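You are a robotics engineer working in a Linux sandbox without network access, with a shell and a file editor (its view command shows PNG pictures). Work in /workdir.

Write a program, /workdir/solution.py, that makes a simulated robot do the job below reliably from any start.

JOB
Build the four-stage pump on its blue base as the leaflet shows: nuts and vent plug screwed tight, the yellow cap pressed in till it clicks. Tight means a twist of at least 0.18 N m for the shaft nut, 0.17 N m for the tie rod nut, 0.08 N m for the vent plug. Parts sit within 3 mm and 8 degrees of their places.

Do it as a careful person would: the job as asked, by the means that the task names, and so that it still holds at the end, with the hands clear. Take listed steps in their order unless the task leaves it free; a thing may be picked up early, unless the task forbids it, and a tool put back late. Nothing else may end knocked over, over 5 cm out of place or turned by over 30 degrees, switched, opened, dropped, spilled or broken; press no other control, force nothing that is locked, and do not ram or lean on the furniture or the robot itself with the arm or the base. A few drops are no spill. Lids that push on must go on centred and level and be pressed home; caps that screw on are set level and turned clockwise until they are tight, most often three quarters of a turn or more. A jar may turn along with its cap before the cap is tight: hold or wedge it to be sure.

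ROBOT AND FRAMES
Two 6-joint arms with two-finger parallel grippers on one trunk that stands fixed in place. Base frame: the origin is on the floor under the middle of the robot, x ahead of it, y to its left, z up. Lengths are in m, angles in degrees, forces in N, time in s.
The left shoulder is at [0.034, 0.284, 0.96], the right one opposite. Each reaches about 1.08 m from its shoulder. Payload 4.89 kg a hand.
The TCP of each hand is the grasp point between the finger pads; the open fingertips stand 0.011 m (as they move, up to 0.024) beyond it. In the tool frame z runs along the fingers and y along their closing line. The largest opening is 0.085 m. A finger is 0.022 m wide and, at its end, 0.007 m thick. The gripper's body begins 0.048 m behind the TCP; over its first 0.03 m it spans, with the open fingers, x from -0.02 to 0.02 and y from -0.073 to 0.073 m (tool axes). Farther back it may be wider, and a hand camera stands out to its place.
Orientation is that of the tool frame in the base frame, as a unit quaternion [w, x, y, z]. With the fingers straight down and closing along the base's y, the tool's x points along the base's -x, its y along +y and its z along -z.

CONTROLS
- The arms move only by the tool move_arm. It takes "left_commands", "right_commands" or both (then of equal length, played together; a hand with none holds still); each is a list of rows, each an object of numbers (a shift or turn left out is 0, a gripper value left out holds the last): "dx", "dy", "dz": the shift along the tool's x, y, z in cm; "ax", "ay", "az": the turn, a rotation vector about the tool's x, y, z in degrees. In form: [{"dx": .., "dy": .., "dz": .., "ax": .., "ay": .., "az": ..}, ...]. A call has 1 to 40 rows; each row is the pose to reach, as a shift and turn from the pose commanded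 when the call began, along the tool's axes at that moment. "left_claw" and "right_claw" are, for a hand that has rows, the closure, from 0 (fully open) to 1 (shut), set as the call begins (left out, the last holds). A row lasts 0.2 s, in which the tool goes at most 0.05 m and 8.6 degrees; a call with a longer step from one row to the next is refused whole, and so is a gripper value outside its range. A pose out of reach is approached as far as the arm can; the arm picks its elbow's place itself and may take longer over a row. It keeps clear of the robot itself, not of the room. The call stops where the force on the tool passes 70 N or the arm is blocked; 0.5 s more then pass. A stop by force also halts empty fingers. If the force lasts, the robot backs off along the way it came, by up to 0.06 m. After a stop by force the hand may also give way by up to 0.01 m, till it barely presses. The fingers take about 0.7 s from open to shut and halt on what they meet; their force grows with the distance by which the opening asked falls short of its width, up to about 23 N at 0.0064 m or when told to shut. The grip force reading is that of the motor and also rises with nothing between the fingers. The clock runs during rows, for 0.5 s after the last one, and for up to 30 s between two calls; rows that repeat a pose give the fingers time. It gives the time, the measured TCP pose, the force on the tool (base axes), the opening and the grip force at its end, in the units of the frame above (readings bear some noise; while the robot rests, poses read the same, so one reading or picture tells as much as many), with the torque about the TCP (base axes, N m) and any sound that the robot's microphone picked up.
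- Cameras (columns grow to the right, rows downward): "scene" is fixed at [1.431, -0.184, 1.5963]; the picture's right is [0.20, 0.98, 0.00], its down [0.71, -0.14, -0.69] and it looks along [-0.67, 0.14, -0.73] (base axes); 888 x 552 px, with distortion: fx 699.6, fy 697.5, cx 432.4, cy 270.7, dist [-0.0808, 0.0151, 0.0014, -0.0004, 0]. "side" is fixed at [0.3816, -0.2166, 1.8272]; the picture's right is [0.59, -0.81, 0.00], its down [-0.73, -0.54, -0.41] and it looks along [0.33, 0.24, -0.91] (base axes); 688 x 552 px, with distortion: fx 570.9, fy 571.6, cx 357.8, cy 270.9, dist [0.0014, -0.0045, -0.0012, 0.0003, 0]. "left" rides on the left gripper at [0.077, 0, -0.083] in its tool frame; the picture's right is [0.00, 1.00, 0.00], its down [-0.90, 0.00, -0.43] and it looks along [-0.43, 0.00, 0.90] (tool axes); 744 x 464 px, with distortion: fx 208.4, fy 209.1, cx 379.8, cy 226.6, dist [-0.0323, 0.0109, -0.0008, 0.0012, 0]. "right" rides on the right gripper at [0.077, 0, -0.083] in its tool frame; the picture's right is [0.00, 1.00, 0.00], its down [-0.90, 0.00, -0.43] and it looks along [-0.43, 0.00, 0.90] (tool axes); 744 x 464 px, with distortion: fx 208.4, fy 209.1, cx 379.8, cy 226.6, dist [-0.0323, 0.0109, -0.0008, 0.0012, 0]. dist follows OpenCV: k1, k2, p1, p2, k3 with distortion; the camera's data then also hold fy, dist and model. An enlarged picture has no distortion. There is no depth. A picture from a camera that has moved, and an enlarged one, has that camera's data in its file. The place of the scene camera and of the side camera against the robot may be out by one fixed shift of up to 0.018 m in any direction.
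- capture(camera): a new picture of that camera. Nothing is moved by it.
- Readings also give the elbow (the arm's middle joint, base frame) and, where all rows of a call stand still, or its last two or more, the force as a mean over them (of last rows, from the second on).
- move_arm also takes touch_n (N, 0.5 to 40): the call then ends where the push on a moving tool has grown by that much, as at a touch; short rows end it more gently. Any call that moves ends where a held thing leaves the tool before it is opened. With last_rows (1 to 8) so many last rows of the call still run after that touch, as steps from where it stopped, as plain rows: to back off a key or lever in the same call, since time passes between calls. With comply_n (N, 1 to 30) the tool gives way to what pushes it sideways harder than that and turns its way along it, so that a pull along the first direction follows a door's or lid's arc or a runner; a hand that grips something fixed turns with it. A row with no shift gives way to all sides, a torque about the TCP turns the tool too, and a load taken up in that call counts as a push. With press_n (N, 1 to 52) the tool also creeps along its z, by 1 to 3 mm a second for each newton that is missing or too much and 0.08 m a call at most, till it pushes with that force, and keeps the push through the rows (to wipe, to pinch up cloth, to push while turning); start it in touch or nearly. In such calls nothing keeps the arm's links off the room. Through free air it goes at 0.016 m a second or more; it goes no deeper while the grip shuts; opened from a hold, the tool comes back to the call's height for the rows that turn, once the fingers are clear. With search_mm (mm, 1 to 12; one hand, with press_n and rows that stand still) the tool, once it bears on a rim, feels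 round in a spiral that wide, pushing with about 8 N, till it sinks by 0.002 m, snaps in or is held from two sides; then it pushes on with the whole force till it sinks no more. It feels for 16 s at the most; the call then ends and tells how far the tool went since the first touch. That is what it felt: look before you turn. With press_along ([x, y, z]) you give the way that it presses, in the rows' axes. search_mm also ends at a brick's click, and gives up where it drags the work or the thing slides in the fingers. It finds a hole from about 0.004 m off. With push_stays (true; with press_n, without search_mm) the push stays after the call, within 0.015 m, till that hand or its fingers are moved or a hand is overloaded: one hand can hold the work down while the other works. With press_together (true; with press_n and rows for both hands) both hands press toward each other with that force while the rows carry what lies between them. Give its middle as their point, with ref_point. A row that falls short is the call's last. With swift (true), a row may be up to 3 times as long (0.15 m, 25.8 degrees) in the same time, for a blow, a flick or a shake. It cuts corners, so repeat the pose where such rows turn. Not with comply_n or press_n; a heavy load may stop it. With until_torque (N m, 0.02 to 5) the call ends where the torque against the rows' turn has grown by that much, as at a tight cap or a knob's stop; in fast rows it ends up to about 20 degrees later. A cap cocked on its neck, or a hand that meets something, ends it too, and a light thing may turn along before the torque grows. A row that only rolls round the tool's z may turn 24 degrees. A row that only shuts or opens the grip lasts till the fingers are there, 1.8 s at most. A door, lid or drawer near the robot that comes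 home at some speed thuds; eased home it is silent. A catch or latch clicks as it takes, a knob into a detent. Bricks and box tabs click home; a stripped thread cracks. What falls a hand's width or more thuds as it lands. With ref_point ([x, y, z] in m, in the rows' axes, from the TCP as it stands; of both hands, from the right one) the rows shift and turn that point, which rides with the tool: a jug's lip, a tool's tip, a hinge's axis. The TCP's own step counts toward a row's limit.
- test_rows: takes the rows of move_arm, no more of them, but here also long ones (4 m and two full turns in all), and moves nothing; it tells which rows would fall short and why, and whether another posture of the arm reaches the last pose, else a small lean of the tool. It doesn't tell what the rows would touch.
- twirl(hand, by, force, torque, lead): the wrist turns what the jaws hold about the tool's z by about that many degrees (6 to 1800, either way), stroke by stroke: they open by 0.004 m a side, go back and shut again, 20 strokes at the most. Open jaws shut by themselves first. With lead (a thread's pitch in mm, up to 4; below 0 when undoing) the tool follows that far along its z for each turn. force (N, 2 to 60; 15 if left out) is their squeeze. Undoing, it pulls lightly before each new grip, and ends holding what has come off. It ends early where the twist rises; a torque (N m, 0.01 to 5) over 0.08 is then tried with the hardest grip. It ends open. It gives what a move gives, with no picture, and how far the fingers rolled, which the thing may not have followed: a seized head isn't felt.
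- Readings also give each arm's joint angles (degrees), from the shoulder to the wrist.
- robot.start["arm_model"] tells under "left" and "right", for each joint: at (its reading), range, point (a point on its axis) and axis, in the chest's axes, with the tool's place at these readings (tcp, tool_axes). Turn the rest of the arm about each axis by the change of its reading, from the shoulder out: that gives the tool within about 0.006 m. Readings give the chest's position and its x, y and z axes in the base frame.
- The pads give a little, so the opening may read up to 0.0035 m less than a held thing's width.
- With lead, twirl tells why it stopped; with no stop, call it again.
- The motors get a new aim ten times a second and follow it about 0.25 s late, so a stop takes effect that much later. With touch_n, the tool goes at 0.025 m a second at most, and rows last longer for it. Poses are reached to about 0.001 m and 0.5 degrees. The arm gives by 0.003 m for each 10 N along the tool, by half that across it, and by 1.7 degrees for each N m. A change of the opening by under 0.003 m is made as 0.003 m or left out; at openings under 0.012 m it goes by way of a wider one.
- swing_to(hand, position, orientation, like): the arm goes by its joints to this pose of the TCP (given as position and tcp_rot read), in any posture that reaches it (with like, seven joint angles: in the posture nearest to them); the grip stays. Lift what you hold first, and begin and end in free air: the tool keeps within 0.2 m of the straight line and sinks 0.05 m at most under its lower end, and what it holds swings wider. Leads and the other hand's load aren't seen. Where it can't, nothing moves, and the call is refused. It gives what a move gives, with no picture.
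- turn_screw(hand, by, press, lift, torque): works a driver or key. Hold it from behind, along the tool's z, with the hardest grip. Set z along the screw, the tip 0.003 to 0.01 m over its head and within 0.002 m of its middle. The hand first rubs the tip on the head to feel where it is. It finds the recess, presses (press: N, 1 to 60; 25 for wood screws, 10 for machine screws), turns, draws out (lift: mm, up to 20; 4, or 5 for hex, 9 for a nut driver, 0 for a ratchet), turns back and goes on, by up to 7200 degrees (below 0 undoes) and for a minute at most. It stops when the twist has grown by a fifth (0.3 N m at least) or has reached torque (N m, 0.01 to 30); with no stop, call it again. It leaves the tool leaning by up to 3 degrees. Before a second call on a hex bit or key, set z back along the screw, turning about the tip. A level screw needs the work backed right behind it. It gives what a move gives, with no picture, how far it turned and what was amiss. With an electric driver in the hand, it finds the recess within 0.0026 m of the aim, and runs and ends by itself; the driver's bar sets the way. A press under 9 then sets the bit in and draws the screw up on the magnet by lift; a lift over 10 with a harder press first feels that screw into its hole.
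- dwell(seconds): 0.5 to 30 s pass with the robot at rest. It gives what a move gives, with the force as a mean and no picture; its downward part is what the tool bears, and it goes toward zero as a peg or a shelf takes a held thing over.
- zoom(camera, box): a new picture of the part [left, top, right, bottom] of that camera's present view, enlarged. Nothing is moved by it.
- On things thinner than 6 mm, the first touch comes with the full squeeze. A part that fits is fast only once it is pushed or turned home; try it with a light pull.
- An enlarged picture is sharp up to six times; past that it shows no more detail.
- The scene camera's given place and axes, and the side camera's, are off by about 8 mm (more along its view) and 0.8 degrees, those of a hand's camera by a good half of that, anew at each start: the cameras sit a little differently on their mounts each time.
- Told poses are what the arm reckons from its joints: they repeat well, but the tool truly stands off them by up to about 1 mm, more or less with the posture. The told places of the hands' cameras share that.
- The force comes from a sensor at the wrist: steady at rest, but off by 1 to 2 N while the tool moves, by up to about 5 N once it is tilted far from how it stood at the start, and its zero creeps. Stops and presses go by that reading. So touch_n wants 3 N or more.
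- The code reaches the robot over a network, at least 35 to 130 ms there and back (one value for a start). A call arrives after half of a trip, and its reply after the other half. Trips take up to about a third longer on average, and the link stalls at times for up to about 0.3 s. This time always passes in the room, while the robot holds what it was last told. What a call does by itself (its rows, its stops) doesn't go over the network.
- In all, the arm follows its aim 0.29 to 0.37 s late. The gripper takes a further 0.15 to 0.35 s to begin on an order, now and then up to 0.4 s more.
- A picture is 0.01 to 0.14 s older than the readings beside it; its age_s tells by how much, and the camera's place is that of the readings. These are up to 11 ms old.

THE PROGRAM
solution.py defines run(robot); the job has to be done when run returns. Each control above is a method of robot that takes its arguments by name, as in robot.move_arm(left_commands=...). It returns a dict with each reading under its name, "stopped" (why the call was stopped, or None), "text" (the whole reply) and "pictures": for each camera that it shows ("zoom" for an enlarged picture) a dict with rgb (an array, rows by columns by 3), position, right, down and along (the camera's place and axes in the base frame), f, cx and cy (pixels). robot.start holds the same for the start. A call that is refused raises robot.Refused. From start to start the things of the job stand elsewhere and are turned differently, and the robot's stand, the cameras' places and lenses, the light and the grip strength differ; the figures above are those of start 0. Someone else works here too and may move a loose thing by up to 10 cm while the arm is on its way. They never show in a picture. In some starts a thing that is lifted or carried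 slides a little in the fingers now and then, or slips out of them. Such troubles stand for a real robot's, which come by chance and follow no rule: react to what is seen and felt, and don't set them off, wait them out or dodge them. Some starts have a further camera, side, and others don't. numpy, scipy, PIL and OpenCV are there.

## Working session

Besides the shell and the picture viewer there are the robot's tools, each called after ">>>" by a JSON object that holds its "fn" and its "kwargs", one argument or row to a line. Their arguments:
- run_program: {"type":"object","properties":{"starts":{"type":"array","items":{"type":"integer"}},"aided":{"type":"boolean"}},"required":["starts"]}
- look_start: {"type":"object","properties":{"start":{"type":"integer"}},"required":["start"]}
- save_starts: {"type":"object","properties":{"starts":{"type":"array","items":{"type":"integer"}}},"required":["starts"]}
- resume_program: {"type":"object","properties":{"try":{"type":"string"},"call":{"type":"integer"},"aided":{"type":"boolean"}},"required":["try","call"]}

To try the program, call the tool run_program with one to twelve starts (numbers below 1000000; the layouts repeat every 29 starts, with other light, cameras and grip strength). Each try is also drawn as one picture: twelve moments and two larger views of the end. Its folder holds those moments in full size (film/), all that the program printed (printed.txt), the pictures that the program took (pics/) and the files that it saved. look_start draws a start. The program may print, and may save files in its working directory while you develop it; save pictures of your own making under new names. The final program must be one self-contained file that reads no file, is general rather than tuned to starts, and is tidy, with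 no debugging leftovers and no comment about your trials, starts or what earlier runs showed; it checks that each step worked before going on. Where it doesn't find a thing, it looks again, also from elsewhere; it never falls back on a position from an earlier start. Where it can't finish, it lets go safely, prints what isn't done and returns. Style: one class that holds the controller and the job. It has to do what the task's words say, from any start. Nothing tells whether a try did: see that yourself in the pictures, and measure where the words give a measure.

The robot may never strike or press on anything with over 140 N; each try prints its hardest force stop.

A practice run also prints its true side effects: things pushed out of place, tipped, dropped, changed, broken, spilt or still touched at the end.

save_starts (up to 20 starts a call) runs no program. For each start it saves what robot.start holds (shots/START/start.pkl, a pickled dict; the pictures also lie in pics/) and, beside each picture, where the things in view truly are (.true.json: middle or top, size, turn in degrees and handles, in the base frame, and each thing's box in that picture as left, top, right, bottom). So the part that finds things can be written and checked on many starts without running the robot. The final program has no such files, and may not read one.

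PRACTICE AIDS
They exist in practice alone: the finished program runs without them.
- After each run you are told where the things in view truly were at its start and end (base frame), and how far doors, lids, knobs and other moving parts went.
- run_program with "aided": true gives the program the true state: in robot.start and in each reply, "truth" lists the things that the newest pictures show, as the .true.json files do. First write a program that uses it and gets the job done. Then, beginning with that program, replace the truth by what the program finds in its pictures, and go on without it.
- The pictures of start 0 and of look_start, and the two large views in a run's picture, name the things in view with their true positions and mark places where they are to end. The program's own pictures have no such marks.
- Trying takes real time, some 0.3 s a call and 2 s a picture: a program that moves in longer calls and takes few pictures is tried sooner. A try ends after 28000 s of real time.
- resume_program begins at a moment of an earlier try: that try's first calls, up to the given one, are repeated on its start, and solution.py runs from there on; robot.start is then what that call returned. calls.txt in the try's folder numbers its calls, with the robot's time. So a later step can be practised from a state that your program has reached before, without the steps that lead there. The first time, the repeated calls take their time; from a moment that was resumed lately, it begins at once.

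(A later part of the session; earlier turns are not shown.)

>>> {"fn": "run_program", "kwargs": {
  "starts": [29,30,31,33,35,38,41,43,45,48]
}}

```text
start 29: the program ran to its end; ended at 1298 s after 603 calls; force stops 0; side effects: none; picture: runs/021_start29/film.png
truly, at the start (base frame, m): stage impeller middle [0.661, -0.101, 0.745], turned -108.0 degrees; stage sleeve middle [0.908, 0.159, 0.745], turned -70.0 degrees; stage chamber middle [0.798, -0.181, 0.752], turned 69.0 degrees; stage impeller middle [1.017, 0.356, 0.745], turned 145.0 degrees; stage sleeve middle [0.654, 0.332, 0.745], turned 100.0 degrees; stage chamber middle [0.788, -0.491, 0.752], turned 110.0 degrees; stage impeller middle [0.833, 0.173, 0.745], turned 55.0 degrees; stage sleeve middle [0.654, 0.002, 0.745], turned -180.0 degrees; stage chamber middle [0.936, 0.081, 0.752], turned 22.0 degrees; stage impeller middle [0.795, 0.344, 0.745], turned 91.0 degrees; stage sleeve middle [0.978, -0.003, 0.745], turned 28.0 degrees; stage chamber middle [0.73, -0.308, 0.752], turned 79.0 degrees; discharge head middle [0.891, -0.263, 0.76], turned -90.0 degrees; shaft nut middle [0.813, 0.08, 0.747], turned -132.0 degrees; tie rod nut middle [0.971, -0.146, 0.747], turned -135.0 degrees; tie rod nut middle [0.696, 0.062, 0.747], turned -53.0 degrees
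truly, at the end (base frame, m): stage impeller middle [0.835, -0.05, 0.787], turned -139.0 degrees; stage sleeve middle [0.835, -0.05, 0.82], turned -87.0 degrees; stage chamber middle [0.835, -0.05, 0.812], turned 26.0 degrees; stage impeller middle [0.835, -0.05, 0.853], turned 75.0 degrees; stage sleeve middle [0.835, -0.05, 0.842], turned 50.0 degrees; stage chamber middle [0.834, -0.05, 0.834], turned 160.0 degrees; stage impeller middle [0.835, -0.05, 0.809], turned 7.0 degrees; stage sleeve middle [0.835, -0.05, 0.798], turned -138.0 degrees; stage chamber middle [0.835, -0.05, 0.856], turned -28.0 degrees; stage impeller middle [0.835, -0.05, 0.831], turned 51.0 degrees; stage sleeve middle [0.835, -0.05, 0.864], turned -3.0 degrees; stage chamber middle [0.835, -0.05, 0.79], turned 119.0 degrees; discharge head middle [0.835, -0.05, 0.886], turned -90.0 degrees; shaft nut middle [0.835, -0.05, 0.877], turned -107.0 degrees; tie rod nut middle [0.835, -0.097, 0.903], turned 12.0 degrees; tie rod nut middle [0.835, -0.003, 0.903], turned 164.0 degrees
impeller: it slipped out of the fingers
sleeve: it slipped out of the fingers
impeller: it is no longer where it was
tie rod nut: it slipped out of the fingers
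fitted 18 calls 603 t 1297.8 cpu 90

start 30: the program ran to its end; ended at 1229 s after 585 calls; force stops 0; side effects: none; picture: runs/021_start30/film.png
truly, at the start (base frame, m): stage impeller middle [0.772, 0.135, 0.745], turned 12.0 degrees; stage sleeve middle [0.933, 0.223, 0.745], turned 126.0 degrees; stage chamber middle [0.663, -0.278, 0.752], turned -83.0 degrees; stage impeller middle [0.928, 0.293, 0.745], turned -63.0 degrees; stage sleeve middle [0.93, 0.119, 0.745], turned 16.0 degrees; stage chamber middle [0.924, -0.458, 0.752], turned -37.0 degrees; stage impeller middle [0.727, -0.002, 0.745], turned 97.0 degrees; stage sleeve middle [1.047, 0.293, 0.745], turned 91.0 degrees; stage chamber middle [0.782, -0.14, 0.752], turned -33.0 degrees; stage impeller middle [0.657, 0.077, 0.745], turned -60.0 degrees; stage sleeve middle [0.642, 0.263, 0.745], turned 56.0 degrees; stage chamber middle [0.685, -0.175, 0.752], turned -103.0 degrees; discharge head middle [0.93, -0.265, 0.76], turned 1.0 degrees; shaft nut middle [0.974, 0.391, 0.747], turned 98.0 degrees; tie rod nut middle [0.956, 0.077, 0.747], turned -67.0 degrees; tie rod nut middle [0.906, -0.177, 0.747], turned -32.0 degrees
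truly, at the end (base frame, m): stage impeller middle [0.835, 0.0, 0.853], turned -39.0 degrees; stage sleeve middle [0.835, 0.0, 0.82], turned 85.0 degrees; stage chamber middle [0.835, 0.0, 0.812], turned -124.0 degrees; stage impeller middle [0.835, 0.0, 0.787], turned -20.0 degrees; stage sleeve middle [0.835, 0.0, 0.842], turned 121.0 degrees; stage chamber middle [0.835, 0.0, 0.856], turned -87.0 degrees; stage impeller middle [0.835, 0.0, 0.809], turned 140.0 degrees; stage sleeve middle [0.835, 0.0, 0.864], turned -1.0 degrees; stage chamber middle [0.835, -0.001, 0.834], turned -12.0 degrees; stage impeller middle [0.835, 0.0, 0.831], turned -59.0 degrees; stage sleeve middle [0.835, 0.0, 0.798], turned 95.0 degrees; stage chamber middle [0.835, 0.0, 0.79], turned -147.0 degrees; discharge head middle [0.835, 0.0, 0.886], turned -91.0 degrees; shaft nut middle [0.835, 0.0, 0.877], turned 25.0 degrees; tie rod nut middle [0.835, -0.047, 0.903], turned -14.0 degrees; tie rod nut middle [0.835, 0.047, 0.903], turned -125.0 degrees
chamber: it slipped out of the fingers
impeller: it slipped out of the fingers
sleeve: it slipped out of the fingers
discharge head: it lies askew in the fingers
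fitted 18 calls 585 t 1228.7 cpu 79

start 31: the program ran to its end; ended at 1177 s after 541 calls; force stops 0; side effects: none; picture: runs/021_start31/film.png
truly, at the start (base frame, m): stage impeller middle [0.868, 0.432, 0.745], turned -22.0 degrees; stage sleeve middle [0.911, 0.104, 0.745], turned -53.0 degrees; stage chamber middle [0.946, -0.095, 0.752], turned 4.0 degrees; stage impeller middle [0.724, 0.242, 0.745], turned 78.0 degrees; stage sleeve middle [0.672, 0.117, 0.745], turned -127.0 degrees; stage chamber middle [0.721, -0.144, 0.752], turned -174.0 degrees; stage impeller middle [0.724, 0.049, 0.745], turned 160.0 degrees; stage sleeve middle [0.657, 0.348, 0.745], turned 95.0 degrees; stage chamber middle [1.011, -0.306, 0.752], turned 1.0 degrees; stage impeller middle [0.91, 0.229, 0.745], turned -7.0 degrees; stage sleeve middle [0.736, 0.351, 0.745], turned -128.0 degrees; stage chamber middle [0.807, -0.037, 0.752], turned 152.0 degrees; discharge head middle [0.822, -0.166, 0.76], turned 75.0 degrees; shaft nut middle [0.958, 0.316, 0.747], turned -177.0 degrees; tie rod nut middle [0.928, 0.011, 0.747], turned -91.0 degrees; tie rod nut middle [0.8, 0.261, 0.747], turned 12.0 degrees
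truly, at the end (base frame, m): stage impeller middle [0.835, 0.1, 0.809], turned -62.0 degrees; stage sleeve middle [0.835, 0.099, 0.798], turned -13.0 degrees; stage chamber middle [0.835, 0.099, 0.834], turned 64.0 degrees; stage impeller middle [0.835, 0.1, 0.831], turned 128.0 degrees; stage sleeve middle [0.835, 0.099, 0.82], turned -86.0 degrees; stage chamber middle [0.835, 0.1, 0.79], turned 145.0 degrees; stage impeller middle [0.835, 0.099, 0.787], turned -158.0 degrees; stage sleeve middle [0.835, 0.1, 0.842], turned 45.0 degrees; stage chamber middle [0.835, 0.099, 0.856], turned 71.0 degrees; stage impeller middle [0.835, 0.099, 0.853], turned 43.0 degrees; stage sleeve middle [0.835, 0.099, 0.864], turned -178.0 degrees; stage chamber middle [0.835, 0.1, 0.812], turned 109.0 degrees; discharge head middle [0.835, 0.1, 0.886], turned -91.0 degrees; shaft nut middle [0.835, 0.1, 0.877], turned -163.0 degrees; tie rod nut middle [0.835, 0.053, 0.903], turned 7.0 degrees; tie rod nut middle [0.835, 0.147, 0.903], turned -104.0 degrees
cap: it is no longer where it was
fitted 18 calls 541 t 1177.0 cpu 62

start 33: the program ran to its end; ended at 1146 s after 551 calls; force stops 0; side effects: none; picture: runs/021_start33/film.png
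truly, at the start (base frame, m): stage impeller middle [0.788, 0.337, 0.745], turned 126.0 degrees; stage sleeve middle [0.75, 0.535, 0.745], turned 144.0 degrees; stage chamber middle [0.692, 0.031, 0.752], turned -46.0 degrees; stage impeller middle [0.682, 0.32, 0.745], turned -178.0 degrees; stage sleeve middle [0.742, 0.405, 0.745], turned 129.0 degrees; stage chamber middle [0.704, -0.346, 0.752], turned 49.0 degrees; stage impeller middle [0.724, 0.212, 0.745], turned 79.0 degrees; stage sleeve middle [0.679, 0.134, 0.745], turned 145.0 degrees; stage chamber middle [0.809, -0.09, 0.752], turned -112.0 degrees; stage impeller middle [0.886, 0.34, 0.745], turned 30.0 degrees; stage sleeve middle [0.636, 0.428, 0.745], turned 4.0 degrees; stage chamber middle [0.908, -0.237, 0.752], turned -120.0 degrees; discharge head middle [0.652, -0.155, 0.76], turned -94.0 degrees; shaft nut middle [0.678, 0.382, 0.747], turned 160.0 degrees; tie rod nut middle [0.652, 0.234, 0.747], turned -86.0 degrees; tie rod nut middle [0.89, 0.224, 0.747], turned 156.0 degrees
truly, at the end (base frame, m): stage impeller middle [0.835, 0.1, 0.809], turned 83.0 degrees; stage sleeve middle [0.835, 0.1, 0.864], turned 78.0 degrees; stage chamber middle [0.835, 0.1, 0.812], turned -86.0 degrees; stage impeller middle [0.835, 0.1, 0.831], turned 132.0 degrees; stage sleeve middle [0.835, 0.1, 0.82], turned 89.0 degrees; stage chamber middle [0.835, 0.1, 0.856], turned 109.0 degrees; stage impeller middle [0.835, 0.1, 0.853], turned 28.0 degrees; stage sleeve middle [0.835, 0.1, 0.798], turned 107.0 degrees; stage chamber middle [0.835, 0.1, 0.79], turned -71.0 degrees; stage impeller middle [0.835, 0.1, 0.787], turned -2.0 degrees; stage sleeve middle [0.835, 0.1, 0.842], turned 54.0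 degrees; stage chamber middle [0.835, 0.1, 0.834], turned -59.0 degrees; discharge head middle [0.835, 0.1, 0.886], turned -90.0 degrees; shaft nut middle [0.835, 0.1, 0.877], turned 145.0 degrees; tie rod nut middle [0.835, 0.053, 0.903], turned -71.0 degrees; tie rod nut middle [0.835, 0.147, 0.903], turned 82.0 degrees
sleeve: it slipped out of the fingers
fitted 18 calls 551 t 1146.2 cpu 50

start 35: the program ran to its end; ended at 1207 s after 541 calls; force stops 0; side effects: none; picture: runs/021_start35/film.png
truly, at the start (base frame, m): stage impeller middle [0.738, 0.353, 0.745], turned -14.0 degrees; stage sleeve middle [0.934, -0.075, 0.745], turned 146.0 degrees; stage chamber middle [0.756, -0.09, 0.752], turned -140.0 degrees; stage impeller middle [0.653, 0.393, 0.745], turned -31.0 degrees; stage sleeve middle [0.712, 0.017, 0.745], turned -30.0 degrees; stage chamber middle [0.659, -0.048, 0.752], turned -89.0 degrees; stage impeller middle [0.907, 0.495, 0.745], turned 42.0 degrees; stage sleeve middle [0.877, 0.158, 0.745], turned -172.0 degrees; stage chamber middle [0.862, -0.393, 0.752], turned 169.0 degrees; stage impeller middle [1.003, 0.408, 0.745], turned 51.0 degrees; stage sleeve middle [0.792, 0.198, 0.745], turned 179.0 degrees; stage chamber middle [0.724, -0.234, 0.752], turned -159.0 degrees; discharge head middle [0.875, -0.223, 0.76], turned -7.0 degrees; shaft nut middle [0.729, 0.18, 0.747], turned 67.0 degrees; tie rod nut middle [0.847, 0.321, 0.747], turned -88.0 degrees; tie rod nut middle [0.677, -0.139, 0.747], turned 8.0 degrees
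truly, at the end (base frame, m): stage impeller middle [0.835, 0.049, 0.787], turned 33.0 degrees; stage sleeve middle [0.835, 0.049, 0.864], turned -167.0 degrees; stage chamber middle [0.835, 0.049, 0.812], turned -101.0 degrees; stage impeller middle [0.835, 0.049, 0.831], turned 19.0 degrees; stage sleeve middle [0.835, 0.049, 0.842], turned 19.0 degrees; stage chamber middle [0.834, 0.049, 0.79], turned -49.0 degrees; stage impeller middle [0.835, 0.05, 0.809], turned 2.0 degrees; stage sleeve middle [0.835, 0.05, 0.798], turned -127.0 degrees; stage chamber middle [0.835, 0.049, 0.856], turned -141.0 degrees; stage impeller middle [0.835, 0.05, 0.853], turned -7.0 degrees; stage sleeve middle [0.835, 0.05, 0.82], turned 139.0 degrees; stage chamber middle [0.835, 0.049, 0.834], turned -109.0 degrees; discharge head middle [0.835, 0.05, 0.886], turned -91.0 degrees; shaft nut middle [0.835, 0.05, 0.877], turned 8.0 degrees; tie rod nut middle [0.835, 0.003, 0.903], turned 2.0 degrees; tie rod nut middle [0.835, 0.097, 0.903], turned -108.0 degrees
sleeve: the fingers did not close on it
fitted 18 calls 541 t 1206.6 cpu 52

start 38: the program ran to its end; ended at 402 s after 149 calls; force stops 0; side effects: none; picture: runs/021_start38/film.png
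truly, at the start (base frame, m): stage impeller middle [0.833, 0.275, 0.745], turned -46.0 degrees; stage sleeve middle [0.922, 0.019, 0.745], turned -177.0 degrees; stage chamber middle [0.765, -0.125, 0.752], turned -93.0 degrees; stage impeller middle [0.926, 0.444, 0.745], turned 43.0 degrees; stage sleeve middle [0.84, -0.057, 0.745], turned 48.0 degrees; stage chamber middle [0.671, -0.067, 0.752], turned 148.0 degrees; stage impeller middle [0.927, 0.203, 0.745], turned 9.0 degrees; stage sleeve middle [0.953, -0.021, 0.745], turned 175.0 degrees; stage chamber middle [0.938, -0.333, 0.752], turned -130.0 degrees; stage impeller middle [0.728, 0.251, 0.745], turned 31.0 degrees; stage sleeve middle [0.849, 0.206, 0.745], turned -178.0 degrees; stage chamber middle [0.677, -0.419, 0.752], turned 74.0 degrees; discharge head middle [0.889, -0.141, 0.76], turned 88.0 degrees; shaft nut middle [0.746, 0.132, 0.747], turned 29.0 degrees; tie rod nut middle [0.693, 0.015, 0.747], turned -22.0 degrees; tie rod nut middle [0.706, -0.261, 0.747], turned -142.0 degrees
truly, at the end (base frame, m): stage impeller middle [0.834, 0.276, 0.745], turned -46.0 degrees; stage sleeve middle [0.922, 0.019, 0.745], turned -177.0 degrees; stage chamber middle [0.765, -0.125, 0.752], turned -93.0 degrees; stage impeller middle [0.926, 0.444, 0.745], turned 43.0 degrees; stage sleeve middle [0.84, -0.057, 0.745], turned 48.0 degrees; stage chamber middle [0.671, -0.067, 0.752], turned 148.0 degrees; stage impeller middle [0.927, 0.203, 0.745], turned 11.0 degrees; stage sleeve middle [0.953, -0.021, 0.745], turned 175.0 degrees; stage chamber middle [0.938, -0.333, 0.752], turned -130.0 degrees; stage impeller middle [0.767, 0.306, 0.745], turned 38.0 degrees; stage sleeve middle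 [0.849, 0.206, 0.745], turned -178.0 degrees; stage chamber middle [0.677, -0.419, 0.752], turned 74.0 degrees; discharge head middle [0.889, -0.141, 0.76], turned 88.0 degrees; shaft nut middle [0.746, 0.132, 0.747], turned 29.0 degrees; tie rod nut middle [0.693, 0.015, 0.747], turned -22.0 degrees; tie rod nut middle [0.706, -0.261, 0.747], turned -142.0 degrees
impeller: the fingers did not close on it
impeller: it is no longer where it was
impeller: the fingers did not close on it
impeller: the fingers did not close on it
impeller: the fingers did not close on it
impeller: the fingers did not close on it
impeller: the fingers did not close on it
impeller: the fingers did not close on it
Not fitted: impeller, sleeve, chamber, impeller, sleeve, chamber, impeller, sleeve, chamber, impeller, sleeve, chamber, shaft nut, discharge head, tie rod nut, tie rod nut, vent plug, cap
fitted 0 calls 149 t 401.5 cpu 79

start 41: the program ran to its end; ended at 1225 s after 545 calls; force stops 0; side effects: none; picture: runs/021_start41/film.png
truly, at the start (base frame, m): stage impeller middle [0.885, 0.177, 0.745], turned 178.0 degrees; stage sleeve middle [0.938, 0.083, 0.745], turned 148.0 degrees; stage chamber middle [0.67, 0.186, 0.752], turned -34.0 degrees; stage impeller middle [0.863, 0.341, 0.745], turned -124.0 degrees; stage sleeve middle [0.75, 0.031, 0.745], turned -63.0 degrees; stage chamber middle [0.834, -0.107, 0.752], turned 154.0 degrees; stage impeller middle [0.747, 0.391, 0.745], turned 3.0 degrees; stage sleeve middle [0.957, 0.034, 0.745], turned 108.0 degrees; stage chamber middle [0.757, -0.22, 0.752], turned 81.0 degrees; stage impeller middle [0.853, 0.25, 0.745], turned -107.0 degrees; stage sleeve middle [0.741, 0.078, 0.745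], turned 102.0 degrees; stage chamber middle [0.656, -0.057, 0.752], turned 95.0 degrees; discharge head middle [1.014, -0.233, 0.76], turned -13.0 degrees; shaft nut middle [0.682, 0.098, 0.747], turned -165.0 degrees; tie rod nut middle [0.745, 0.258, 0.747], turned -178.0 degrees; tie rod nut middle [0.882, -0.184, 0.747], turned 149.0 degrees
truly, at the end (base frame, m): stage impeller middle [0.835, 0.05, 0.809], turned -145.0 degrees; stage sleeve middle [0.835, 0.05, 0.842], turned 113.0 degrees; stage chamber middle [0.835, 0.05, 0.812], turned 6.0 degrees; stage impeller middle [0.835, 0.05, 0.787], turned -83.0 degrees; stage sleeve middle [0.835, 0.05, 0.82], turned -105.0 degrees; stage chamber middle [0.835, 0.05, 0.856], turned -157.0 degrees; stage impeller middle [0.835, 0.05, 0.853], turned 79.0 degrees; stage sleeve middle [0.835, 0.05, 0.864], turned -117.0 degrees; stage chamber middle [0.835, 0.05, 0.834], turned 131.0 degrees; stage impeller middle [0.835, 0.05, 0.831], turned -160.0 degrees; stage sleeve middle [0.835, 0.05, 0.798], turned 164.0 degrees; stage chamber middle [0.835, 0.05, 0.79], turned 136.0 degrees; discharge head middle [0.835, 0.05, 0.886], turned -91.0 degrees; shaft nut middle [0.835, 0.05, 0.877], turned 133.0 degrees; tie rod nut middle [0.835, 0.097, 0.903], turned 61.0 degrees; tie rod nut middle [0.835, 0.003, 0.903], turned -106.0 degrees
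impeller: it slipped out of the fingers
shaft nut: it slipped out of the fingers
fitted 18 calls 545 t 1225.2 cpu 71

start 43: the program ran to its end; ended at 1042 s after 506 calls; force stops 0; side effects: none; picture: runs/021_start43/film.png
truly, at the start (base frame, m): stage impeller middle [0.855, 0.614, 0.745], turned -120.0 degrees; stage sleeve middle [0.842, 0.301, 0.745], turned 115.0 degrees; stage chamber middle [0.717, -0.015, 0.752], turned -24.0 degrees; stage impeller middle [0.786, 0.275, 0.745], turned -91.0 degrees; stage sleeve middle [0.946, 0.529, 0.745], turned -105.0 degrees; stage chamber middle [0.713, -0.119, 0.752], turned 24.0 degrees; stage impeller middle [0.814, 0.356, 0.745], turned -85.0 degrees; stage sleeve middle [0.715, 0.447, 0.745], turned -9.0 degrees; stage chamber middle [0.896, -0.307, 0.752], turned 163.0 degrees; stage impeller middle [0.626, 0.302, 0.745], turned 11.0 degrees; stage sleeve middle [0.652, 0.563, 0.745], turned -57.0 degrees; stage chamber middle [0.821, -0.075, 0.752], turned 122.0 degrees; discharge head middle [0.718, -0.297, 0.76], turned 71.0 degrees; shaft nut middle [0.885, 0.381, 0.747], turned 9.0 degrees; tie rod nut middle [0.644, -0.122, 0.747], turned 66.0 degrees; tie rod nut middle [0.895, 0.297, 0.747], turned -110.0 degrees
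truly, at the end (base frame, m): stage impeller middle [0.835, 0.15, 0.831], turned -72.0 degrees; stage sleeve middle [0.835, 0.149, 0.82], turned 153.0 degrees; stage chamber middle [0.835, 0.15, 0.812], turned 15.0 degrees; stage impeller middle [0.835, 0.15, 0.787], turned -132.0 degrees; stage sleeve middle [0.835, 0.15, 0.842], turned -156.0 degrees; stage chamber middle [0.835, 0.15, 0.79], turned -16.0 degrees; stage impeller middle [0.835, 0.15, 0.809], turned -45.0 degrees; stage sleeve middle [0.835, 0.15, 0.798], turned 25.0 degrees; stage chamber middle [0.834, 0.15, 0.856], turned -137.0 degrees; stage impeller middle [0.835, 0.15, 0.853], turned 59.0 degrees; stage sleeve middle [0.835, 0.15, 0.864], turned -110.0 degrees; stage chamber middle [0.835, 0.15, 0.834], turned 172.0 degrees; discharge head middle [0.835, 0.15, 0.886], turned -90.0 degrees; shaft nut middle [0.835, 0.15, 0.877], turned 35.0 degrees; tie rod nut middle [0.835, 0.197, 0.903], turned -1.0 degrees; tie rod nut middle [0.835, 0.103, 0.903], turned -92.0 degrees
fitted 18 calls 506 t 1042.5 cpu 47

start 45: the program ran to its end; ended at 1410 s after 594 calls; force stops 0; side effects: none; picture: runs/021_start45/film.png
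truly, at the start (base frame, m): stage impeller middle [0.723, 0.152, 0.745], turned 176.0 degrees; stage sleeve middle [0.669, 0.244, 0.745], turned -11.0 degrees; stage chamber middle [1.019, -0.237, 0.752], turned 139.0 degrees; stage impeller middle [0.862, 0.351, 0.745], turned -96.0 degrees; stage sleeve middle [0.896, 0.171, 0.745], turned -120.0 degrees; stage chamber middle [0.699, -0.201, 0.752], turned -166.0 degrees; stage impeller middle [0.683, -0.096, 0.745], turned 140.0 degrees; stage sleeve middle [0.694, 0.088, 0.745], turned 42.0 degrees; stage chamber middle [0.871, -0.107, 0.752], turned -92.0 degrees; stage impeller middle [0.702, 0.36, 0.745], turned 101.0 degrees; stage sleeve middle [0.93, 0.468, 0.745], turned -10.0 degrees; stage chamber middle [0.792, -0.166, 0.752], turned -84.0 degrees; discharge head middle [0.792, -0.423, 0.76], turned 167.0 degrees; shaft nut middle [0.81, 0.234, 0.747], turned -155.0 degrees; tie rod nut middle [0.785, 0.166, 0.747], turned -94.0 degrees; tie rod nut middle [0.918, 0.216, 0.747], turned 144.0 degrees
truly, at the end (base frame, m): stage impeller middle [0.835, 0.05, 0.853], turned 122.0 degrees; stage sleeve middle [0.835, 0.05, 0.864], turned -65.0 degrees; stage chamber middle [0.835, 0.05, 0.856], turned -141.0 degrees; stage impeller middle [0.835, 0.05, 0.831], turned -149.0 degrees; stage sleeve middle [0.835, 0.05, 0.842], turned -74.0 degrees; stage chamber middle [0.835, 0.049, 0.79], turned 156.0 degrees; stage impeller middle [0.835, 0.05, 0.787], turned 101.0 degrees; stage sleeve middle [0.835, 0.05, 0.798], turned -7.0 degrees; stage chamber middle [0.835, 0.05, 0.812], turned -43.0 degrees; stage impeller middle [0.835, 0.05, 0.809], turned 44.0 degrees; stage sleeve middle [0.835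, 0.05, 0.82], turned -55.0 degrees; stage chamber middle [0.835, 0.05, 0.834], turned -33.0 degrees; discharge head middle [0.835, 0.05, 0.886], turned -90.0 degrees; shaft nut middle [0.835, 0.05, 0.877], turned 139.0 degrees; tie rod nut middle [0.835, 0.097, 0.903], turned -168.0 degrees; tie rod nut middle [0.835, 0.003, 0.903], turned 176.0 degrees
impeller: it slipped out of the fingers
cap: it is no longer where it was
cap: it is no longer where it was
cap: it is no longer where it was
cap: it is no longer where it was
cap: it is no longer where it was
cap: it is no longer where it was
cap: it is no longer where it was
cap: it is no longer where it was
Not fitted: cap
fitted 17 calls 594 t 1410.4 cpu 129

start 48: the program ran to its end; ended at 1189 s after 538 calls; force stops 0; side effects: none; picture: runs/021_start48/film.png
truly, at the start (base frame, m): stage impeller middle [0.783, 0.112, 0.745], turned 80.0 degrees; stage sleeve middle [0.739, 0.249, 0.745], turned 32.0 degrees; stage chamber middle [0.822, -0.521, 0.752], turned -153.0 degrees; stage impeller middle [0.694, 0.154, 0.745], turned -111.0 degrees; stage sleeve middle [0.981, -0.085, 0.745], turned 55.0 degrees; stage chamber middle [0.654, -0.236, 0.752], turned -81.0 degrees; stage impeller middle [0.703, -0.054, 0.745], turned 35.0 degrees; stage sleeve middle [0.922, 0.114, 0.745], turned 16.0 degrees; stage chamber middle [0.848, -0.229, 0.752], turned 32.0 degrees; stage impeller middle [0.938, 0.33, 0.745], turned 155.0 degrees; stage sleeve middle [0.886, 0.124, 0.745], turned 176.0 degrees; stage chamber middle [0.692, -0.525, 0.752], turned -40.0 degrees; discharge head middle [0.948, -0.416, 0.76], turned 38.0 degrees; shaft nut middle [0.887, 0.051, 0.747], turned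 -87.0 degrees; tie rod nut middle [0.66, -0.416, 0.747], turned 16.0 degrees; tie rod nut middle [0.74, -0.187, 0.747], turned -113.0 degrees
truly, at the end (base frame, m): stage impeller middle [0.835, -0.05, 0.831], turned 29.0 degrees; stage sleeve middle [0.835, -0.05, 0.842], turned -19.0 degrees; stage chamber middle [0.835, -0.05, 0.79], turned 168.0 degrees; stage impeller middle [0.835, -0.05, 0.809], turned -150.0 degrees; stage sleeve middle [0.835, -0.051, 0.864], turned 123.0 degrees; stage chamber middle [0.835, -0.05, 0.812], turned -43.0 degrees; stage impeller middle [0.835, -0.05, 0.787], turned -8.0 degrees; stage sleeve middle [0.834, -0.05, 0.82], turned -35.0 degrees; stage chamber middle [0.835, -0.05, 0.834], turned -14.0 degrees; stage impeller middle [0.834, -0.05, 0.853], turned 104.0 degrees; stage sleeve middle [0.835, -0.05, 0.798], turned 121.0 degrees; stage chamber middle [0.835, -0.05, 0.856], turned 10.0 degrees; discharge head middle [0.835, -0.05, 0.886], turned -90.0 degrees; shaft nut middle [0.835, -0.05, 0.877], turned -25.0 degrees; tie rod nut middle [0.835, -0.097, 0.903], turned 150.0 degrees; tie rod nut middle [0.835, -0.003, 0.903], turned 110.0 degrees
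chamber: it is no longer where it was
fitted 18 calls 538 t 1188.8 cpu 58
```

```bash
cd /workdir; grep -vE "^  " runs/021_start38/log.txt | cut -c1-200; grep -E "close_on" runs/021_start38/log.txt | cut -c1-220; grep -E "feel_bench" runs/021_start38/log.txt | cut -c1-200
```

```text
BASE call 28 right [833.48  48.62 740.     0.     0.    -0.29] 
BASE call 43 right [834.46  49.64 739.58   0.     0.    -0.01] 
BASE call 59 left [833.51  48.68 747.68   0.     0.     0.1 ] 
CAL left [-2.15  3.16 10.18  0.3  -0.2  -0.54] bench 747.68 
CAL right [-2.47  1.04 -0.65  0.37 -0.    0.06] bench 739.58 
LOOSE {'chamber': (4, 0), 'discharge head': (1, 0), 'impeller': (4, 0), 'shaft nut': (np.int64(1), 0), 'cap': (np.int64(1), 0), 'tie rod nut': (np.int64(2), 1), 'vent plug': (1, 0), 'sleeve': (4, 2)} 
STEP 0 impeller at call 59 
PLAN left impeller [924.4  442.33 740.     0.     0.     0.  ] 0.98 take [-0.  0.] goal False 
HITCH 0 impeller call 66 Hitch the fingers did not close on it 
STEP 0 impeller at call 66 
PLAN left impeller [726.58 249.11 740.     0.     0.     0.  ] 0.98 take [-0.  0.] goal False 
HITCH 0 impeller call 68 Hitch it is no longer where it was 
STEP 0 impeller at call 68 
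EXAMINE impeller call 78 [763.4  302.68 757.68] 0 True [765.84 304.12 747.68] tilt 0 score 0.82 level 0.0 
PLAN left impeller [924.6  200.92 740.     0.     0.     0.  ] 0.97 take [-0.  0.] goal False 
HITCH 0 impeller call 85 Hitch the fingers did not close on it 
STEP 0 impeller at call 85 
PLAN left impeller [831.78 274.01 740.     0.     0.     0.  ] 0.95 take [-0.  0.] goal False 
HITCH 0 impeller call 91 Hitch the fingers did not close on it 
STEP 0 impeller at call 91 
PLAN left impeller [765.84 304.12 747.68   0.     0.   102.86] 0.82 take [2.86 0.  ] goal False 
HITCH 0 impeller call 97 Hitch the fingers did not close on it 
STEP 0 impeller at call 97 
EXAMINE impeller call 107 [920.93 441.8  757.68] 0 True [924.88 442.24 747.68] tilt 0 score 0.84 level 0.0 
PLAN left impeller [924.88 442.24 747.68   0.     0.     0.02] 0.84 take [0.02 0.  ] goal False 
HITCH 0 impeller call 114 Hitch the fingers did not close on it 
STEP 0 impeller at call 114 
EXAMINE impeller call 124 [924.83 200.06 757.68] 0 True [925.82 200.97 747.68] tilt 0 score 0.91 level 0.0 
PLAN left impeller [925.82 200.97 747.68   0.     0.    27.6 ] 0.91 take [-2.4  0. ] goal False 
HITCH 0 impeller call 131 Hitch the fingers did not close on it 
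STEP 0 impeller at call 131 
EXAMINE impeller call 141 [830.54 272.65 757.68] 0 True [832.67 274.2  747.68] tilt 0 score 0.91 level 0.0 
PLAN left impeller [832.67 274.2  747.68   0.     0.   102.85] 0.91 take [2.85 0.  ] goal False 
HITCH 0 impeller call 148 Hitch the fingers did not close on it 
  65 t172.4 close_on l 1 claw=1.0 [925.4, 442.4, 772.1, 0.2, 0.0] F[-0.5, -0.7, 3.3] T-0.01 gap 15.5 @166
  66 t174.3 close_on l 1 claw=0.28 [925.4, 443.0, 770.2, 0.2, 0.0] F[-0.1, -0.3, 0.5] T0.0 gap 61.6 @168
  84 t227.3 close_on l 1 claw=1.0 [925.5, 201.4, 774.9, 0.0, -0.1] F[0.3, 0.0, 3.5] T0.0 gap 0.0 stopped in row 1 (left hand): the held thing left the tool; the commanded pose is now the measured one @228
  85 t229.1 close_on l 1 claw=0.28 [926.0, 201.4, 774.3, 0.0, -0.1] F[0.7, -0.3, 0.1] T-0.01 gap 60.8 @231
  90 t240.0 close_on l 1 claw=1.0 [832.4, 274.3, 772.3, -0.0, 0.0] F[0.2, -1.1, 3.6] T0.0 gap 15.5 @243
  91 t241.9 close_on l 1 claw=0.28 [832.5, 274.4, 770.4, 0.0, 0.0] F[0.6, -0.3, 0.4] T0.0 gap 60.8 @245
  96 t252.2 close_on l 1 claw=1.0 [766.1, 305.2, 772.2, 2.9, -0.0] F[-1.2, 2.1, 4.1] T-0.04 gap 15.8 @257
  97 t254.4 close_on l 1 claw=0.28 [766.1, 304.9, 772.3, 2.9, -0.0] F[0.4, 0.1, 0.3] T-0.01 gap 60.8 @260
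  113 t298.4 close_on l 1 claw=1.0 [925.7, 442.1, 772.3, 0.0, 0.2] F[-0.6, -1.0, 4.2] T0.0 gap 15.5 @310
  114 t300.3 close_on l 1 claw=0.28 [924.7, 442.2, 770.3, -0.1, 0.2] F[0.5, 0.3, 0.1] T-0.01 gap 60.8 @312
  130 t346.9 close_on l 1 claw=1.0 [926.3, 201.6, 772.7, -2.4, 0.3] F[0.1, 1.1, 4.9] T0.0 gap 15.5 @370
  131 t349.1 close_on l 1 claw=0.28 [926.1, 201.6, 772.3, -2.3, 0.2] F[0.7, -0.2, 0.5] T0.0 gap 60.8 @372
  147 t394.2 close_on l 1 claw=1.0 [832.5, 274.4, 772.2, 2.7, -0.0] F[-0.2, 0.3, 4.9] T-0.05 gap 15.5 @430
  148 t396.3 close_on l 1 claw=0.28 [832.5, 274.2, 770.8, 2.7, -0.0] F[-0.1, 0.3, 0.6] T-0.02 gap 61.6 @434
  29 t75.4 feel_bench r 15  [675.8, -340.2, 814.7, -0.1, -0.1] F[0.2, -0.2, -0.1] T0.02 gap 17.3 @85
  30 t79.2 feel_bench r 16 touch_n=4 [676.2, -340.0, 764.0, -0.0, -0.1] F[-0.2, -0.5, 1.5] T0.02 gap 17.3 stopped in row 16 (right hand): the force on the tool changed by as much as was asked; the com
  45 t122.8 feel_bench l 17  [740.1, 315.4, 814.6, -0.1, -0.2] F[0.0, -0.5, 0.2] T0.0 gap 17.3 @121
  46 t126.2 feel_bench l 16 touch_n=4 [740.1, 315.5, 772.1, -0.1, -0.1] F[0.2, -0.2, 1.7] T0.01 gap 17.3 stopped in row 14 (left hand): the force on the tool changed by as much as was asked; the comma
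```

```bash
cd /workdir && grep -vE "^  " runs/021_start45/log.txt | grep -A200 "STEP 16" | cut -c1-200;  grep -E "^(CAL|LOOSE)" runs/021_start45/log.txt
```

```text
STEP 16 vent plug at call 444 
PLAN right vent plug [ 682.92 -309.18  740.      0.      0.      0.  ] 0.85 take [-0.  2.] goal False 
STEP 17 cap at call 492 
PLAN right cap [ 808.56 -328.98  740.      0.      0.      0.  ] 0.88 take [-0.  7.] goal False 
HITCH 17 cap call 498 Hitch it is no longer where it was 
STEP 17 cap at call 498 
EXAMINE cap call 508 [ 809.81 -326.82  748.88] 0 True [ 808.24 -325.26  742.89] tilt 12 score 0.87 level 2.3 
PLAN right cap [ 808.24 -325.26  742.89    3.     17.55 -161.15] 0.87 take [-90.72 -52.  ] goal [ 772.   -116.    738.88    0.     -0.   -101.31] 
HITCH 17 cap call 511 Hitch it is no longer where it was 
STEP 17 cap at call 511 
EXAMINE cap call 521 [ 808.6  -327.58  748.88] 0 True [ 807.97 -325.41  742.84] tilt 12 score 0.96 level 2.3 
PLAN right cap [ 807.97 -325.41  742.84   12.07    3.54  -33.72] 0.96 take [-90.56 -52.  ] goal [ 772.   -116.    738.88   -0.     -0.     26.71] 
HITCH 17 cap call 525 Hitch it is no longer where it was 
STEP 17 cap at call 525 
EXAMINE cap call 535 [ 808.85 -327.56  748.88] 0 True [ 808.29 -325.3   742.77] tilt 12 score 0.92 level 2.2 
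PLAN right cap [ 808.29 -325.3   742.77   12.41   -0.01   -0.  ] 0.92 take [-90.05 -52.  ] goal [ 772.   -116.    738.88    0.      0.     60.05] 
HITCH 17 cap call 538 Hitch it is no longer where it was 
STEP 17 cap at call 538 
EXAMINE cap call 548 [ 809.82 -328.13  748.88] 0 True [ 808.22 -325.46  742.68] tilt 13 score 0.92 level 2.1 
PLAN right cap [ 808.22 -325.46  742.68   12.64   -0.65   -0.07] 0.92 take [-92.99 -52.  ] goal [ 772.   -116.    738.88   -0.     -0.     62.92] 
HITCH 17 cap call 552 Hitch it is no longer where it was 
STEP 17 cap at call 552 
EXAMINE cap call 562 [ 808.18 -328.23  748.88] 0 True [ 808.07 -325.28  742.77] tilt 13 score 0.95 level 2.2 
PLAN right cap [ 808.07 -325.28  742.77   10.31    9.03  -82.91] 0.95 take [-90.44 -52.  ] goal [ 772.   -116.    738.88   -0.     -0.    -22.83] 
HITCH 17 cap call 566 Hitch it is no longer where it was 
STEP 17 cap at call 566 
EXAMINE cap call 576 [ 810.15 -327.49  748.88] 0 True [ 808.26 -325.55  742.4 ] tilt 12 score 0.96 level 1.8 
PLAN right cap [ 808.26 -325.55  742.4     8.52   11.62 -108.95] 0.96 take [-90.96 -52.  ] goal [ 772.   -116.    738.88   -0.     -0.    -48.47] 
HITCH 17 cap call 579 Hitch it is no longer where it was 
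STEP 17 cap at call 579 
EXAMINE cap call 589 [ 810.16 -327.06  748.88] 0 True [ 808.14 -325.38  742.82] tilt 13 score 0.96 level 2.2 
PLAN right cap [ 808.14 -325.38  742.82    6.47   14.69 -135.66] 0.96 take [-91.95 -52.  ] goal [ 772.   -116.    738.88    0.     -0.    -74.38] 
HITCH 17 cap call 593 Hitch it is no longer where it was 
CAL left [ 1.03 -4.39 -3.35 -0.57 -0.08  0.58] bench 740.16 
CAL right [ 4.04 -4.99 -4.52  0.11  0.2  -0.05] bench 738.88 
LOOSE {'chamber': (4, 0), 'discharge head': (1, 0), 'impeller': (4, 0), 'shaft nut': (np.int64(1), 0), 'cap': (np.int64(1), 0), 'tie rod nut': (np.int64(2), 0), 'vent plug': (1, 0), 'sleeve': (4, 2)} 0.84 
```

```bash
cd /workdir && grep -E "^  (49[2-9]|50[0-9]|51[01]) " runs/021_start45/log.txt | cut -c1-170; cat dev/mm.py; cd dev && python3 mm.py 3 520 021s45:494 498 503 505 508 511
```

```text
  492 glance zoom @2591
  493 t1133.1 measure_port r 5  [818.4, 38.3, 952.0, 0.2, 0.1] F[-0.5, -0.9, -0.2] T0.0 gap 28.8 @2592
  494 t1134.6 measure_port r 1 claw=0.0 [818.4, 38.4, 952.1, 0.2, 0.2] F[-0.9, -1.1, -0.5] T0.01 gap 85.2 @2593
  495 measure_port zoom @2594
  496 t1139.8 pick r 21  [808.2, -329.1, 823.4, 0.2, 6.5] F[0.2, -0.4, 0.3] T-0.02 gap 85.2 @2597
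  497 t1141.5 pick r 1 claw=0.55 [808.2, -329.0, 823.4, 0.2, 6.5] F[0.2, -0.6, 0.0] T-0.02 gap 38.0 @2598
  498 pick zoom @2599
  499 t1144.3 overlook r 9  [808.0, -328.6, 1009.1, 0.1, 0.1] F[0.0, -1.0, 0.3] T-0.04 gap 38.0 @2601
  500 t1145.6 overlook r 1 claw=0.8 [808.0, -328.6, 1009.1, 0.1, 0.1] F[0.2, -1.4, 0.4] T-0.05 gap 16.8 @2601
  501 overlook zoom @2602
  502 t1150.5 examine r 18  [809.9, -327.9, 823.8, 99.7, -0.2] F[0.1, 0.0, -0.1] T-0.03 gap 16.8 @2607
  503 t1152.5 examine r 1 claw=0.0 [809.9, -327.9, 823.9, 99.7, -0.2] F[-0.2, -0.2, -0.1] T-0.03 gap 85.2 @2609
  504 examine zoom @2610
  505 t1157.0 examine r 18  [809.6, -327.1, 823.7, 0.2, 0.2] F[0.0, -0.5, 0.3] T-0.03 gap 85.2 @2615
  506 examine zoom @2615
  507 t1161.5 examine r 18  [809.9, -327.0, 824.1, -100.1, 0.0] F[-0.7, -0.7, -0.1] T-0.04 gap 85.2 @2619
  508 examine zoom @2620
  509 t1173.3 pick r 12  [808.0, -345.2, 816.6, -90.6, -52.1] F[1.0, -0.1, 1.0] T0.12 gap 85.2 @2637
  510 t1175.0 pick r 1 claw=0.55 [808.0, -345.2, 816.6, -90.6, -52.1] F[0.9, -0.2, 0.9] T0.11 gap 38.0 @2639
  511 pick zoom @2640
"""mm.py cols width run:call ..."""
from pv import *
fs=[];ls=[];C={}
for a in sys.argv[3:]:
    if ':' in a: r,a=a.split(':'); r=r.replace('s','_start'); C[r]=C.get(r) or views(r)
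    n=min(n for n in C[r] if n>=int(a)); fs.append(C[r][n]['file']); ls.append(f"{r} {n} {C[r][n]['who']}")
mont(fs,'/tmp/m.png',int(sys.argv[1]),int(sys.argv[2]),ls)
```

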